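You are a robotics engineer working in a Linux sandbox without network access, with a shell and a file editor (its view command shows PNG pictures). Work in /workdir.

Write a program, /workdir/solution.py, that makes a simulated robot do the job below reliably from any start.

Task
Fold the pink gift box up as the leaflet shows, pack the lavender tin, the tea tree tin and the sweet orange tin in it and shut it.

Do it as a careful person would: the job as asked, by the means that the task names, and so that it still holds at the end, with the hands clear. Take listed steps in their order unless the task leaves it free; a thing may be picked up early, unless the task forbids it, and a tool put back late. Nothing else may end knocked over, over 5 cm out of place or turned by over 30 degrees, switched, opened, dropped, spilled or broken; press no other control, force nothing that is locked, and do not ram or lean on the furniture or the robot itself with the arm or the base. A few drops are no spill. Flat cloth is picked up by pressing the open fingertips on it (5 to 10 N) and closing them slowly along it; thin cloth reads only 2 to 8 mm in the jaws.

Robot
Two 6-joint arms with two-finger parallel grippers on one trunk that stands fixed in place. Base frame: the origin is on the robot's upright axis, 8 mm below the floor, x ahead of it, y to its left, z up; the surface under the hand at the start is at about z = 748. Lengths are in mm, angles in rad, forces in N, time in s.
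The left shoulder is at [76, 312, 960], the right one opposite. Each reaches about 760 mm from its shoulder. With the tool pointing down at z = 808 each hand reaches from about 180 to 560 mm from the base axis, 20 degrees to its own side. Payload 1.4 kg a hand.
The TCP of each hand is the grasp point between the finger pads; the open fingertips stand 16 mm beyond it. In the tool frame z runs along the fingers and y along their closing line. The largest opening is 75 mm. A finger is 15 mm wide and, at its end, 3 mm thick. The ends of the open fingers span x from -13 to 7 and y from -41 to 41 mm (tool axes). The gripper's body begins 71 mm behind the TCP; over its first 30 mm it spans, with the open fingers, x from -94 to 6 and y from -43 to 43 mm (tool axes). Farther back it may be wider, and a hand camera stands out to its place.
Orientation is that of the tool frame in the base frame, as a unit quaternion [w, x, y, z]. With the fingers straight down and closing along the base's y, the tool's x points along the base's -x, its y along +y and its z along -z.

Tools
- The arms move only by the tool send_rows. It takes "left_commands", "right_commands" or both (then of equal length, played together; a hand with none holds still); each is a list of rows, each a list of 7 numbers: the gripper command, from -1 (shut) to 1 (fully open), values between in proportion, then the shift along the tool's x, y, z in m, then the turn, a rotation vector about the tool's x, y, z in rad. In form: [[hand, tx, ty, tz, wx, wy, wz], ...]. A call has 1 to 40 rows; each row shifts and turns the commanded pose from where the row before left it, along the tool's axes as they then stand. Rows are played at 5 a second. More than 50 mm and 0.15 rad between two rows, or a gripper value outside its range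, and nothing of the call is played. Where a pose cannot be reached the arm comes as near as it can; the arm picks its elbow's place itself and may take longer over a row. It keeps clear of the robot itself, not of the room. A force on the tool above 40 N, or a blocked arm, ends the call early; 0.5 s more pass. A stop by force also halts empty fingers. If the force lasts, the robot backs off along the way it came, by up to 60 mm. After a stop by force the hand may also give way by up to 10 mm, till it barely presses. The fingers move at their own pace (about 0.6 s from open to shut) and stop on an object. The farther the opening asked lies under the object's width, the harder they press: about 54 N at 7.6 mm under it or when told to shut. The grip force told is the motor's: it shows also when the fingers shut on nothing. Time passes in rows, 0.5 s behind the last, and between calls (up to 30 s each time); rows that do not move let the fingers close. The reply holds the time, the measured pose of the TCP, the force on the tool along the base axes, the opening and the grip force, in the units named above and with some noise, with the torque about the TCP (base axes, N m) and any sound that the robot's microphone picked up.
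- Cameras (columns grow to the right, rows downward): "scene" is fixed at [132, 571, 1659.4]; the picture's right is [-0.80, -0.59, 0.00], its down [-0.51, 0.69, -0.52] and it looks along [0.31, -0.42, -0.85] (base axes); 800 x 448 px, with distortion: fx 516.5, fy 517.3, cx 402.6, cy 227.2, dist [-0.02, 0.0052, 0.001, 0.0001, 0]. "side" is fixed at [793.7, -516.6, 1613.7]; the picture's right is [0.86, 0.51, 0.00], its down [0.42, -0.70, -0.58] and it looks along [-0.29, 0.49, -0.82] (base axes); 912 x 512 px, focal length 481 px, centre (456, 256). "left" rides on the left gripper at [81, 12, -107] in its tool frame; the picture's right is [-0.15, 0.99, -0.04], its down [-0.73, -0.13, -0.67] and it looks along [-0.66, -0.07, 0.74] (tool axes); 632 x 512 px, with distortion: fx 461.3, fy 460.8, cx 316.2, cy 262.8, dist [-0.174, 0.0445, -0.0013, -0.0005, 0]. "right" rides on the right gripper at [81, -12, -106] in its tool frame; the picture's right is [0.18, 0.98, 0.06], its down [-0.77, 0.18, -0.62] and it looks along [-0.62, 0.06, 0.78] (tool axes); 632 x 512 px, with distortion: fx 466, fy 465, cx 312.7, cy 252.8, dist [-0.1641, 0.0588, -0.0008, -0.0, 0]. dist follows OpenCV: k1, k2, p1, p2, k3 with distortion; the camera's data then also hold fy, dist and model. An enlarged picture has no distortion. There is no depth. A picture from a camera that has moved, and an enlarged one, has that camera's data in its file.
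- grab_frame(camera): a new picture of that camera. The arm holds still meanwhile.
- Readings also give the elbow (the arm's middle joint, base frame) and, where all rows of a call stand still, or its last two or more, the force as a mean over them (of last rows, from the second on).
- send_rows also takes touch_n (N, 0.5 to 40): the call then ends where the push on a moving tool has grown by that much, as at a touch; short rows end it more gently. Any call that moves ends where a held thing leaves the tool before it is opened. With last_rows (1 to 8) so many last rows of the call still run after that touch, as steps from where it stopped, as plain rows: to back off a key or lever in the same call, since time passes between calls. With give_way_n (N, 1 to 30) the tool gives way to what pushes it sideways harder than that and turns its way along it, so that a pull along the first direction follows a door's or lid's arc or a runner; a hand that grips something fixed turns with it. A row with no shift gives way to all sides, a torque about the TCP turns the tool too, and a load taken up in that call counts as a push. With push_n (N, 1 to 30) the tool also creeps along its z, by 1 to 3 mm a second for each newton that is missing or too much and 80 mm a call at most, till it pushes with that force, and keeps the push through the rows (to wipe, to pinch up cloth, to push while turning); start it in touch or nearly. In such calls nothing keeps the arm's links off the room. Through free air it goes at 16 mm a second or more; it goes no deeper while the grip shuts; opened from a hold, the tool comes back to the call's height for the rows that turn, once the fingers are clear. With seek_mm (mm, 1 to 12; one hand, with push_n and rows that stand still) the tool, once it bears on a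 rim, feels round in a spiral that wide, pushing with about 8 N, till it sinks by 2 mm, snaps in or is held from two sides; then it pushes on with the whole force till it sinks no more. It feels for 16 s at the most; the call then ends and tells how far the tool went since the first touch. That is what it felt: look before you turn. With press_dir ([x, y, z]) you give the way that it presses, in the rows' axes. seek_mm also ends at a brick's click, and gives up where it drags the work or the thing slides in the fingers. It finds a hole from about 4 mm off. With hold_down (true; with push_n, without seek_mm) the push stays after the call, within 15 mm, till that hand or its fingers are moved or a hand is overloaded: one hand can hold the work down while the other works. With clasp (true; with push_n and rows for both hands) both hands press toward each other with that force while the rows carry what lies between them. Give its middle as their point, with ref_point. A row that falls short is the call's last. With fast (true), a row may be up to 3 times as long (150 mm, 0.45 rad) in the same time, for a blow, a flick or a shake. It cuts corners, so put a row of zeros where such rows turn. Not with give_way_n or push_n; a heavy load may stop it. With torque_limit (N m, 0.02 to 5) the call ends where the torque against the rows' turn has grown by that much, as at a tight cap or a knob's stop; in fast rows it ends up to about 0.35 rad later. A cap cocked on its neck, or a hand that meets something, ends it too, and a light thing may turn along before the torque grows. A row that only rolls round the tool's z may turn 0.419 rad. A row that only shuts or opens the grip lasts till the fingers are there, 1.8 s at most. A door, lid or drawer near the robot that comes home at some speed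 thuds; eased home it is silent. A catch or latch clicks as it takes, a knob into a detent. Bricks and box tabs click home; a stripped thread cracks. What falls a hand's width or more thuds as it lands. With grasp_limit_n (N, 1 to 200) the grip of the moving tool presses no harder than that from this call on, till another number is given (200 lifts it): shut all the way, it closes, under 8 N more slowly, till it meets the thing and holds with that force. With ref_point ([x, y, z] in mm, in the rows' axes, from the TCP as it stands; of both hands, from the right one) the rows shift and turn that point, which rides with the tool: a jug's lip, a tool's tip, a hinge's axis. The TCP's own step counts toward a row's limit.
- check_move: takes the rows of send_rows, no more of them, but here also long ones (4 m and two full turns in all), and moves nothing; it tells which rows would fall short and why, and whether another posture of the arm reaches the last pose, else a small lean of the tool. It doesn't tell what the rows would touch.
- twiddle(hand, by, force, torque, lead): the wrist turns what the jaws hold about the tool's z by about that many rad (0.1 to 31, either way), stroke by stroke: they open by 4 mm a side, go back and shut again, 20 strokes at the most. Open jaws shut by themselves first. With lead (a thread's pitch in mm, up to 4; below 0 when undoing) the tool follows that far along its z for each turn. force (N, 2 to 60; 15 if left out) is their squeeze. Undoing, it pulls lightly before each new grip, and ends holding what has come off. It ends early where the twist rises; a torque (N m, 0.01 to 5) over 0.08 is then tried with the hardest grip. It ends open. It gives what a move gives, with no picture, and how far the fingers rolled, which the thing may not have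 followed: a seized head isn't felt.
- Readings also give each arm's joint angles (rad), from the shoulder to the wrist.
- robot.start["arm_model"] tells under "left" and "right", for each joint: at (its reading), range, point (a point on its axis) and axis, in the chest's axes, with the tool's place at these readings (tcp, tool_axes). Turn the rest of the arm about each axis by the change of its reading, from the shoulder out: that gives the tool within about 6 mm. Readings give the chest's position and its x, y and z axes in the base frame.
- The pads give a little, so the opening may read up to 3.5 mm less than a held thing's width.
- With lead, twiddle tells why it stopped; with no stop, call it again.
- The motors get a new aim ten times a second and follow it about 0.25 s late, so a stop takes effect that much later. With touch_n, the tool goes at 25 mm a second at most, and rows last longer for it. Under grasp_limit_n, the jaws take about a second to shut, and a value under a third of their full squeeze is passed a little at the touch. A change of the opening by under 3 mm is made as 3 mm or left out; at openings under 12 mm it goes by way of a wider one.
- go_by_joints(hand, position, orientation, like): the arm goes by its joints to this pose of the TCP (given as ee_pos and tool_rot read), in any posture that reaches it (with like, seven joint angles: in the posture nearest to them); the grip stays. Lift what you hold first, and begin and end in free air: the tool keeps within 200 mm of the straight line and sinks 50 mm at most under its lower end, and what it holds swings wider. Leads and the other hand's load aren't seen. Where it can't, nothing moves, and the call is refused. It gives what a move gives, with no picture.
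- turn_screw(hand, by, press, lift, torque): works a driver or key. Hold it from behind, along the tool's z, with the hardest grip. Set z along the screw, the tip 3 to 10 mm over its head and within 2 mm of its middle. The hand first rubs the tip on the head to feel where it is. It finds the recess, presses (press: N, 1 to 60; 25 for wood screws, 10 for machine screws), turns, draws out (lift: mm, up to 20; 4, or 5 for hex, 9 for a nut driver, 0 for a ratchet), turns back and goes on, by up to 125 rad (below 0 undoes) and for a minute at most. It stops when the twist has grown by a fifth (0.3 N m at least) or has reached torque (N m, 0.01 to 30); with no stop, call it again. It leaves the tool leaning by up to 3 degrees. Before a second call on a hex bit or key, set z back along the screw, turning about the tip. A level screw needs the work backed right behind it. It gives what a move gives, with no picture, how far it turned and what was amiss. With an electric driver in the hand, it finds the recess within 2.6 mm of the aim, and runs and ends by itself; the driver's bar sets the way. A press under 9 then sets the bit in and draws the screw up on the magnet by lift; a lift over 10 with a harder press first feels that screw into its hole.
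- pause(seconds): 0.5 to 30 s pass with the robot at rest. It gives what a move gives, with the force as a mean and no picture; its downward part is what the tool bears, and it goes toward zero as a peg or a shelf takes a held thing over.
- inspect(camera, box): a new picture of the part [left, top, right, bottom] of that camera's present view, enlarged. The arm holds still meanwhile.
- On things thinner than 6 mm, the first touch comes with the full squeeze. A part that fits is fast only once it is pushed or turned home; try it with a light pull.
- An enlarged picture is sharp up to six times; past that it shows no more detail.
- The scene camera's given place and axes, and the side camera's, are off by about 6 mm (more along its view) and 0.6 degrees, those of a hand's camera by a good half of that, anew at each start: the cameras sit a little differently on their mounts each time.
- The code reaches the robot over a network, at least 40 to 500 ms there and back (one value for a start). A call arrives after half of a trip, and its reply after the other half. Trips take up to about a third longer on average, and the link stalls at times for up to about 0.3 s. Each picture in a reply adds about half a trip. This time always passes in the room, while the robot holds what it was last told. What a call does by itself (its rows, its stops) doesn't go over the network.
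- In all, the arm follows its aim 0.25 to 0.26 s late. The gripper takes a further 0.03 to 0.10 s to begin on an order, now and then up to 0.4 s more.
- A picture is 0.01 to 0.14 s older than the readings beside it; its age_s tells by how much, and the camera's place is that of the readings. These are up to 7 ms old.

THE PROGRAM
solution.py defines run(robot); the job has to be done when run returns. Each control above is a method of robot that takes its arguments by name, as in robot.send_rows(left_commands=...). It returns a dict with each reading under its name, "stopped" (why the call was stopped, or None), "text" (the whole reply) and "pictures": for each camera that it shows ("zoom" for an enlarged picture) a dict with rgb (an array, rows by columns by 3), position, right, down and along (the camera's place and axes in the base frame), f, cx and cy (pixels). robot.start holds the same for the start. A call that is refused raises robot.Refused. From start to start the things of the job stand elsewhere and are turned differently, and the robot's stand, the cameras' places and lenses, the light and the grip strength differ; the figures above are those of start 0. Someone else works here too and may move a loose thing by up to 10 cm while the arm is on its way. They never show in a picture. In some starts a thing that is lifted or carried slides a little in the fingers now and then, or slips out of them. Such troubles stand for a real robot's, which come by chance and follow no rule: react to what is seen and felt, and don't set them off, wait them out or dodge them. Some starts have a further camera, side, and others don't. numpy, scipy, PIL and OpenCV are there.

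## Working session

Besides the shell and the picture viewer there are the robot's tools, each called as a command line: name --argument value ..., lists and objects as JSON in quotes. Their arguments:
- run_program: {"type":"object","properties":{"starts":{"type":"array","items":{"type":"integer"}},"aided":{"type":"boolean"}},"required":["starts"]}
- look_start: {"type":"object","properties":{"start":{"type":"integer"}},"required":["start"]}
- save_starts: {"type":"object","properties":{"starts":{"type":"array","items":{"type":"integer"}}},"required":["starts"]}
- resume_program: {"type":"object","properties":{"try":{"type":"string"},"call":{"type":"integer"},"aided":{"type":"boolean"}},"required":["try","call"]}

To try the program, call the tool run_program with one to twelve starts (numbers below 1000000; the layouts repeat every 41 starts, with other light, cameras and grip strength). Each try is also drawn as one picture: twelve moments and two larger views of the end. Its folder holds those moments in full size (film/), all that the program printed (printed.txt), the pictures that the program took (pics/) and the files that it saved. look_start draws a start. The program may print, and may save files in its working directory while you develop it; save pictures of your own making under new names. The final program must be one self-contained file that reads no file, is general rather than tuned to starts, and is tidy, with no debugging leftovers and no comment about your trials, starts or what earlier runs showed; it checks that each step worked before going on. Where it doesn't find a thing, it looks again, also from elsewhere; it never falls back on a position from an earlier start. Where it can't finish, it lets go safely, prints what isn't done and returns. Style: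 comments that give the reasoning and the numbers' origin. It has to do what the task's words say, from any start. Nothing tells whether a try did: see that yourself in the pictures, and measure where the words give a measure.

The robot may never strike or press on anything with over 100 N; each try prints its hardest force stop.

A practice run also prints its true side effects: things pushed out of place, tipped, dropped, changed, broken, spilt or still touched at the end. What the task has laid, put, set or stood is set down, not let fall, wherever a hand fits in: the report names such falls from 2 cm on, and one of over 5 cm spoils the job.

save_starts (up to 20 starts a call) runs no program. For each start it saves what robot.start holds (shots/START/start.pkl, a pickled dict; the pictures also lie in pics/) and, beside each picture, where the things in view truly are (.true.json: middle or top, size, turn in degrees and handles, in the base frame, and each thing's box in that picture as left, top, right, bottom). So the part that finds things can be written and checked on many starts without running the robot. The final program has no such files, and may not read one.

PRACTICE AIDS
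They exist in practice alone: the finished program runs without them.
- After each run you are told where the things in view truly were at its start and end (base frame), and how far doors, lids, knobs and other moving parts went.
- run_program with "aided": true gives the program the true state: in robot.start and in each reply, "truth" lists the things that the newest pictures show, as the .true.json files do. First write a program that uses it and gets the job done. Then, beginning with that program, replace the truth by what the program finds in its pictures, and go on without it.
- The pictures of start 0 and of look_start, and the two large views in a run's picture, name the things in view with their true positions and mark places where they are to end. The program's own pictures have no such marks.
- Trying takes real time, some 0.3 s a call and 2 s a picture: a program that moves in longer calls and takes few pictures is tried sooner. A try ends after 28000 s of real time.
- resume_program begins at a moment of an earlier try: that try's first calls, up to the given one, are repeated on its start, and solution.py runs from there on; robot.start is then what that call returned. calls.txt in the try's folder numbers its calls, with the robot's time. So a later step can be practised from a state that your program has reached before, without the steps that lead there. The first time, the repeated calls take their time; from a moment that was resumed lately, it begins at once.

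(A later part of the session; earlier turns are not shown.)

```bash
cd /workdir && wc -l src/*.py && ls dev runs | head -200
```

```text
   125 src/10_kin.py
   118 src/20_box.py
   252 src/30_world.py
   227 src/35_edges.py
   101 src/37_table.py
   207 src/40_arm.py
   230 src/50_plan.py
   152 src/55_look.py
   135 src/60_fold.py
   106 src/65_push.py
   118 src/70_front.py
   146 src/75_carry.py
   142 src/78_tins.py
   191 src/80_lid.py
   128 src/90_main.py
  2378 total
dev:
cal0.py
cal1.py
cal2.py
coll.py
coll2.py
det.sh
devtools.py
devtools_old.py
e1.py
e10.py
e11.py
e12.py
e13.py
e14.py
e15.py
e16.py
e17.py
e18.py
e19.py
e2.py
e20.py
e21.py
e22.py
e23.py
e24.py
e25.py
e26.py
e27.py
e3.py
e30.py
e31.py
e4.py
e5.py
e6.py
e7.py
e8.py
e9.py
ed.py
fing0.py
fing1.py
fing2.py
fit0.py
full.py
lib0.py
log.sh
mk.sh
mosaic.py
off.py
old_edges.txt
old_fold.py
old_fold2.py
old_front57.py
p1.py
p2.py
p3.py
p4.py
show.py
src_072
src_075
sum.sh
tips.py
tops.py
util.py
v1.py
v2.py
v3.py
v4.py

runs:
001_start0
003_start0
004_start0
005_start0
005_start11
005_start8
006_start0
007_start8
008_start8
009_start8
010_start8
011_start8
012_start8
013_start8
014_start8
015_start8
016_start8
017_start8
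018_start8
019_start8
020_start8
021_start8
022_start0
023_start0
024_start0
025_start0
026_start8
027_start8
028_start8
029_start8
030_start8
031_start13
031_start8
032_start3
033_start3
034_start3
035_start3
036_start3
037_start3
038_start3
039_start3
040_start3
041_start3
042_start3
043_start3
044_start3
045_start3
046_start3
047_start3
048_start3
049_start3
050_start3
051_start3
052_start3
053_start3
054_start3
055_start3
056_start3
057_start3
058_start3
059_start3
060_start3
061_start3
062_start3
063_start3
064_start3
065_start3
066_start3
067_start3
068_start3
069_start3
070_start3
071_start3
072_start3
073_start9
074_start9
075_start0
075_start12
075_start17
075_start18
075_start2
075_start4
076_start3
077_start3
078_start2
078_start4
078_start9
079_start2
080_start2
081_start2
082_start2
```

```bash
cd /workdir && cat src/70_front.py src/90_main.py
```

```text
def roll_way(arm, along, roll, pitch):
    """The way of a hand that pushes the front up, over the ears and down inside."""
    hand, angles = Straddle(arm, "front", along, roll, pitch), arm.belief.angles()
    wall, top, inner = TOP_Y - WALL_Y, INNER_Y - TOP_Y, Straddle(arm, "inner", along, roll).depth
    edge = np.exp(1j * np.cumsum([angles[name] for name in carried("front")])) @ [wall, top, inner]
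    lean, upright, steps = rad(-25), rad(89), []

    def add(place, lean, opening, push):
        """The inner finger's tip is at the place."""
        steps.append((hand.pose(place, lean, opening / 2), hand.force(-push.real, -push.imag), opening))

    def under(edge):
        """Where the fingertip is when the edge lies on the finger's back."""
        reach = min(15, edge.imag - 4)
        return edge + (3.1 + 0.175 * reach - 1j * reach) * np.exp(1j * lean)

    def on_inner(angle, lever, front=upright):
        """A place on the inner wall's outer face, when that points this way."""
        strip = front + np.interp(angle - front, rad([30, 75, 150]), rad([8, 20, 90]))
        return wall * np.exp(1j * front) + top * np.exp(1j * strip) + (lever - 1j * SKIN) * np.exp(1j * angle)

    if angles["front"] < rad(25):
        # The lowest crease has the longest lever, so the whole front rises until it meets the sides.
        for aside, force in ((10, 0), (3, 0), (0, -3), (0, -6)):
            add(under(edge) + aside, lean, 0, force + 0j)
        for angle in np.linspace(np.angle(edge), rad(100), 17)[1:]:
            out = np.exp(1j * angle)
            add(under(np.interp(angle, [min(np.angle(edge), 0.9), 1], [abs(edge), min(abs(edge), inner + 49)]) * out),
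                lean, np.interp(angle, [1, 1.7], [0, 55]), (2.5j - np.clip(3 / np.tan(angle + 0.2), 1, 6)) * out)
        for angle in rad([135, 145, 155]):
            add(on_inner(angle, 30), lean, 55, -3 - 5j)
    else:
        # It has been rolled over before and sprung back: the outer finger brings the wall upright.
        for aside, front in [(10 + 6j, angles["front"])] + [(0, a) for a in np.linspace(angles["front"], upright, 10)]:
            place = on_inner(front + angles["top"] + angles["inner"], 30, front)
            ridge = (wall - 3j) * np.exp(1j * front) - place
            back = np.clip(np.angle(ridge) - 0.35, rad(-45), 0)
            add(place + aside, back, max((ridge / np.exp(1j * back)).real, 0), 0j if aside else -4 - 1j)
    # A fresh crease is stiffer than a folded one, so the top strip's gives only to a hard push close by.
    # With the outer finger behind the wall, closing the jaws draws the inner one there.
    for opening, down in zip([42, 35, 29, 24, 20, 17] + [16] * 9, [6, 7, 8.5, 10.5, 13, 15, 17] + [18] * 8):
        add(58j - (opening - 2) * np.cos(lean), rad(-30), opening, -4.5 - down * 1j)
    for share in np.linspace(0, 1, 9)[1:]:
        add(58j - 14 - 30j * share, rad(-30) * (1 - share), 16, -4.5 - 18j + share * (2.5 + 14j))
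    poses, forces, openings = zip(*steps)
    return Way(arm, poses, forces, 15 * abs(pitch) + 0.03 * abs(along), np.array(openings))


def caught(top):
    """With the tabs in their slots, the front and all that it holds can stand in one way only."""
    return {name: ({"top": top, "inner": 180 - top}.get(name, 90), int(name == "front"))
            for name in carried("front") + ["front ear+", "front ear-", "side+", "side-"]}


SPRUNG = {"front": (48, 8), "top": (30, 0), "inner": (55, 18)}


def roll_front(rig):
    belief = rig.belief
    choices = list(itertools.product(rig.arms.values(), (-55, -20, 20, 55), (1, -1), rad([-30, -15, 0, 15, 30])))
    ways = [roll_way(*choice) for choice in choices]
    card = np.r_[belief.card(), belief.card(["inner"], dict(front=np.pi / 2, top=np.pi / 2, inner=0))]
    spots = grid((-55, -28, 0, 28, 55), (8, 22))
    score, number, spot, axes = plan_pair(rig, ways, spots, 0.02 * np.abs(spots[:, 0]), card)
    yield score
    arm = ways[number].arm
    park(rig, arm)
    hold(rig, rig.other(arm), spot, axes, HOLD)
    come_over(rig, arm, ways[number].tips[0], ways[number].axes[0], ways[number].opening[0])
    glance(rig, arm)
    way = roll_way(*choices[number])
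    sink(rig, arm, way.tips[0], way.axes[0])
    belief.doubt(["front ear+", "front ear-", "side+", "side-"], 3)
    belief.outcomes = [caught(77), SPRUNG, {"inner": (30, 15)}]
    follow(rig, way, grasp_limit_n=200)
    # Pinched flat, the wall has its tabs over their slots; the pads' friction drags them in.
    rig.clicked = False
    rig.move(arm, [arm.goal] * 3, -4 * Z, 0.0, grasp_limit_n=20)
    tip, axes = arm.pose()
    for force, depth in ((12, 0), (18, 1), (22, 3), (25, 6), (26, 10), (26, 14), (26, 18)):
        if not rig.clicked:
            rig.move(arm, arm.line([(tip - depth * Z, axes)] * 2), -force * Z)
    arm.goal = arm.q + arm.slack()
    rig.move(arm, [arm.goal] * 3, np.outer([0.6, 0.25, 0], arm.force))
    # Should the tabs not have caught, the front needs the whole opening to spring out in.
    (tip, axes), openings = arm.pose(arm.goal), np.linspace(15, FULL_OPENING, 6)
    rig.move(arm, arm.joints(tip - np.outer(openings / 5, belief.box_pose()[1] @ Y), axes)[0], None, openings)
    park(rig, arm)
    let_go(rig, rig.other(arm))


def press_front(rig):
    """Push the tabs deeper with the shut fingers, set across the wall's top so that they cannot slip off."""
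    belief = rig.belief
    spots = grid((-50, -25, 0, 25, 50), [5.5 - WALL_Y]) + (TOP_Y - WALL_Y + 1.5) * Z
    turns = [belief.box_pose()[1] @ about(1, lean) @ frame(-Z, about(2, twist) @ Y)
             for lean in rad([-15, 0, 15]) for twist in rad([-25, 0, 25, 155, 180, 205])]
    choices = list(itertools.product(rig.arms.values(), spots, turns))
    scores = [worth(leeway(arm, belief.on_panel("floor", spot), axes, -PRESS * Z)[0]) - 60 * (1 + axes[2, 2])
              for arm, spot, axes in choices]
    yield max(scores)
    arm, spot, axes = choices[np.argmax(scores)]
    park(rig, rig.other(arm))
    hold(rig, arm, spot, axes, 14)
    rig.move(arm, [arm.goal] * 12, np.outer(np.r_[17:PRESS:3, [PRESS] * 9], -Z))
    belief.outcomes = [caught(90), SPRUNG]
    let_go(rig, arm)


def front_stands(belief):
    """Unless the tabs hold it, the front wall springs back to about 50 degrees."""
    return belief.angles()["front"] > rad(80)


def inner_height(belief):
    return belief.on_panel("inner", -163 * Y)[2] - belief.table()


# ---------------------------------------------------------------------------
# The job
# ---------------------------------------------------------------------------

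def withdraw(rig):
    """Let go of everything and take both hands up, the one that holds the box down last."""
    for arm in sorted(rig.arms.values(), key=lambda arm: arm.opening < 1):
        try:
            tip, axes = arm.pose()
            arm.goal, arm.bearing = arm.q + arm.slack(), 0.0
            rig.move(arm, [arm.goal] * 3, np.outer([0.6, 0.25, 0], arm.force))
            if arm.squeeze > 20 and abs(arm.opening - 2 * TIN_RADIUS) < 5:
                rig.move(arm, arm.line([(np.r_[tip[:2], rig.belief.table() + 5], axes)], 6))
                arm.goal = arm.q + arm.slack()
            if arm.opening > 1:
                rig.move(arm, [arm.goal] * 2, None, [arm.grip, min(arm.opening + 20, FULL_OPENING)])
            rise(rig, arm)
        except Failed:
            rig.anchor(arm)
            rig.move(arm, arm.swing(arm.goal - [0, 0.3, 0.15, 0, 0, 0]), np.zeros(3), FULL_OPENING)
    rig.belief.nudged(15.0)


def attempt(rig, step, *details):
    """Try a step once, and see what has come of it."""
    try:
        make_room(rig, lambda: step(rig, *details))
        perform(step(rig, *details))
    except Failed as trouble:
        print("trouble:", trouble)
        P("TROUBLE", trouble, traceback.format_exc().count("\n"), [f.name for f in traceback.extract_tb(trouble.__traceback__)])  # DEV
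        withdraw(rig)
    for arm in rig.arms.values():
        if arm.adrift:
            rig.anchor(arm)
    rig.belief.nudged(3.0)
    rig.belief.doubt([name for name, spread in rig.belief.spreads().items() if 0 < spread < rad(3)], 1.5)
    observe(rig)


def achieve(rig, done, step, *details, tries=4):
    for _ in range(tries):
        if done():
            return
        attempt(rig, step, *details)
    if not done():
        raise Failed(f"{tries} tries did not do it")


def stands(rig, name, degrees):
    return lambda: rig.belief.angles()[name] > rad(degrees)


def fold_up(rig, name, fold, least):
    """Fold a panel over to `fold` degrees, or farther if it then springs back to under `least`."""
    for tried in range(6):
        before = rig.belief.angles()[name]
        if before > rad(least - 3 * max(tried - 3, 0)):
            return
        attempt(rig, raise_panel, name, rad(min(fold, 175)))
        if before > rad(20):
            fold += np.clip((least + 4 - np.degrees(rig.belief.angles()[name])) / 0.64, 0, 10)
    if not stands(rig, name, least - 10)():
        raise Failed(f"the {name} does not stay up")


def fold_sides(rig):
    for name in sorted(("side+", "side-"), key=lambda name: -next(raise_panel(rig, name, 0))):
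        fold_up(rig, name, 163, 86)


def fold_ears(rig):
    for name in ("front ear+", "front ear-", "back ear+", "back ear-"):
        achieve(rig, stands(rig, name, 76), fold_ear, name)


def fold_front(rig):
    achieve(rig, lambda: inner_height(rig.belief) > 11, raise_panel, "inner", rad(50))
    for _ in range(3):
        achieve(rig, lambda: front_stands(rig.belief), roll_front)
        attempt(rig, press_front)
        if rig.clicked and front_stands(rig.belief):
            return
    raise Failed("the front's tabs do not click home")


def fold_lid(rig):
    fold_up(rig, "wing+", 156, 84)
    fold_up(rig, "wing-", 156, 84)
    fold_up(rig, "flap", 121, 58)


def fold_back(rig):
    achieve(rig, stands(rig, "back", 9), lift_back)
    achieve(rig, stands(rig, "back", 33), raise_back)


def pack_tins(rig):
    def done(name):
        locate_tin(rig, name)
        return packed(rig.belief, name)

    for name in TIN_RINGS:
        achieve(rig, lambda: done(name), pack_tin, name, tries=8)


def shut_box(rig):
    achieve(rig, lambda: lid_shut(rig.belief), close_lid)


STAGES = [("finding the things", survey), ("folding the sides up", fold_sides), ("folding the ears in", fold_ears),
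          ("rolling the front wall in", fold_front), ("folding the lid's wings and flap", fold_lid),
          ("raising the back wall", fold_back), ("packing the tins", pack_tins), ("shutting the lid", shut_box)]


def run(robot):
    rig = Rig(robot)
    for number, (_, stage) in enumerate(STAGES):
        try:
            stage(rig)
        except (Failed, robot.Refused) as trouble:
            print(f"Not done: {', '.join(name for name, _ in STAGES[number:])} ({trouble}).")
            withdraw(rig)
            break
    for arm in rig.arms.values():
        park(rig, arm)
```

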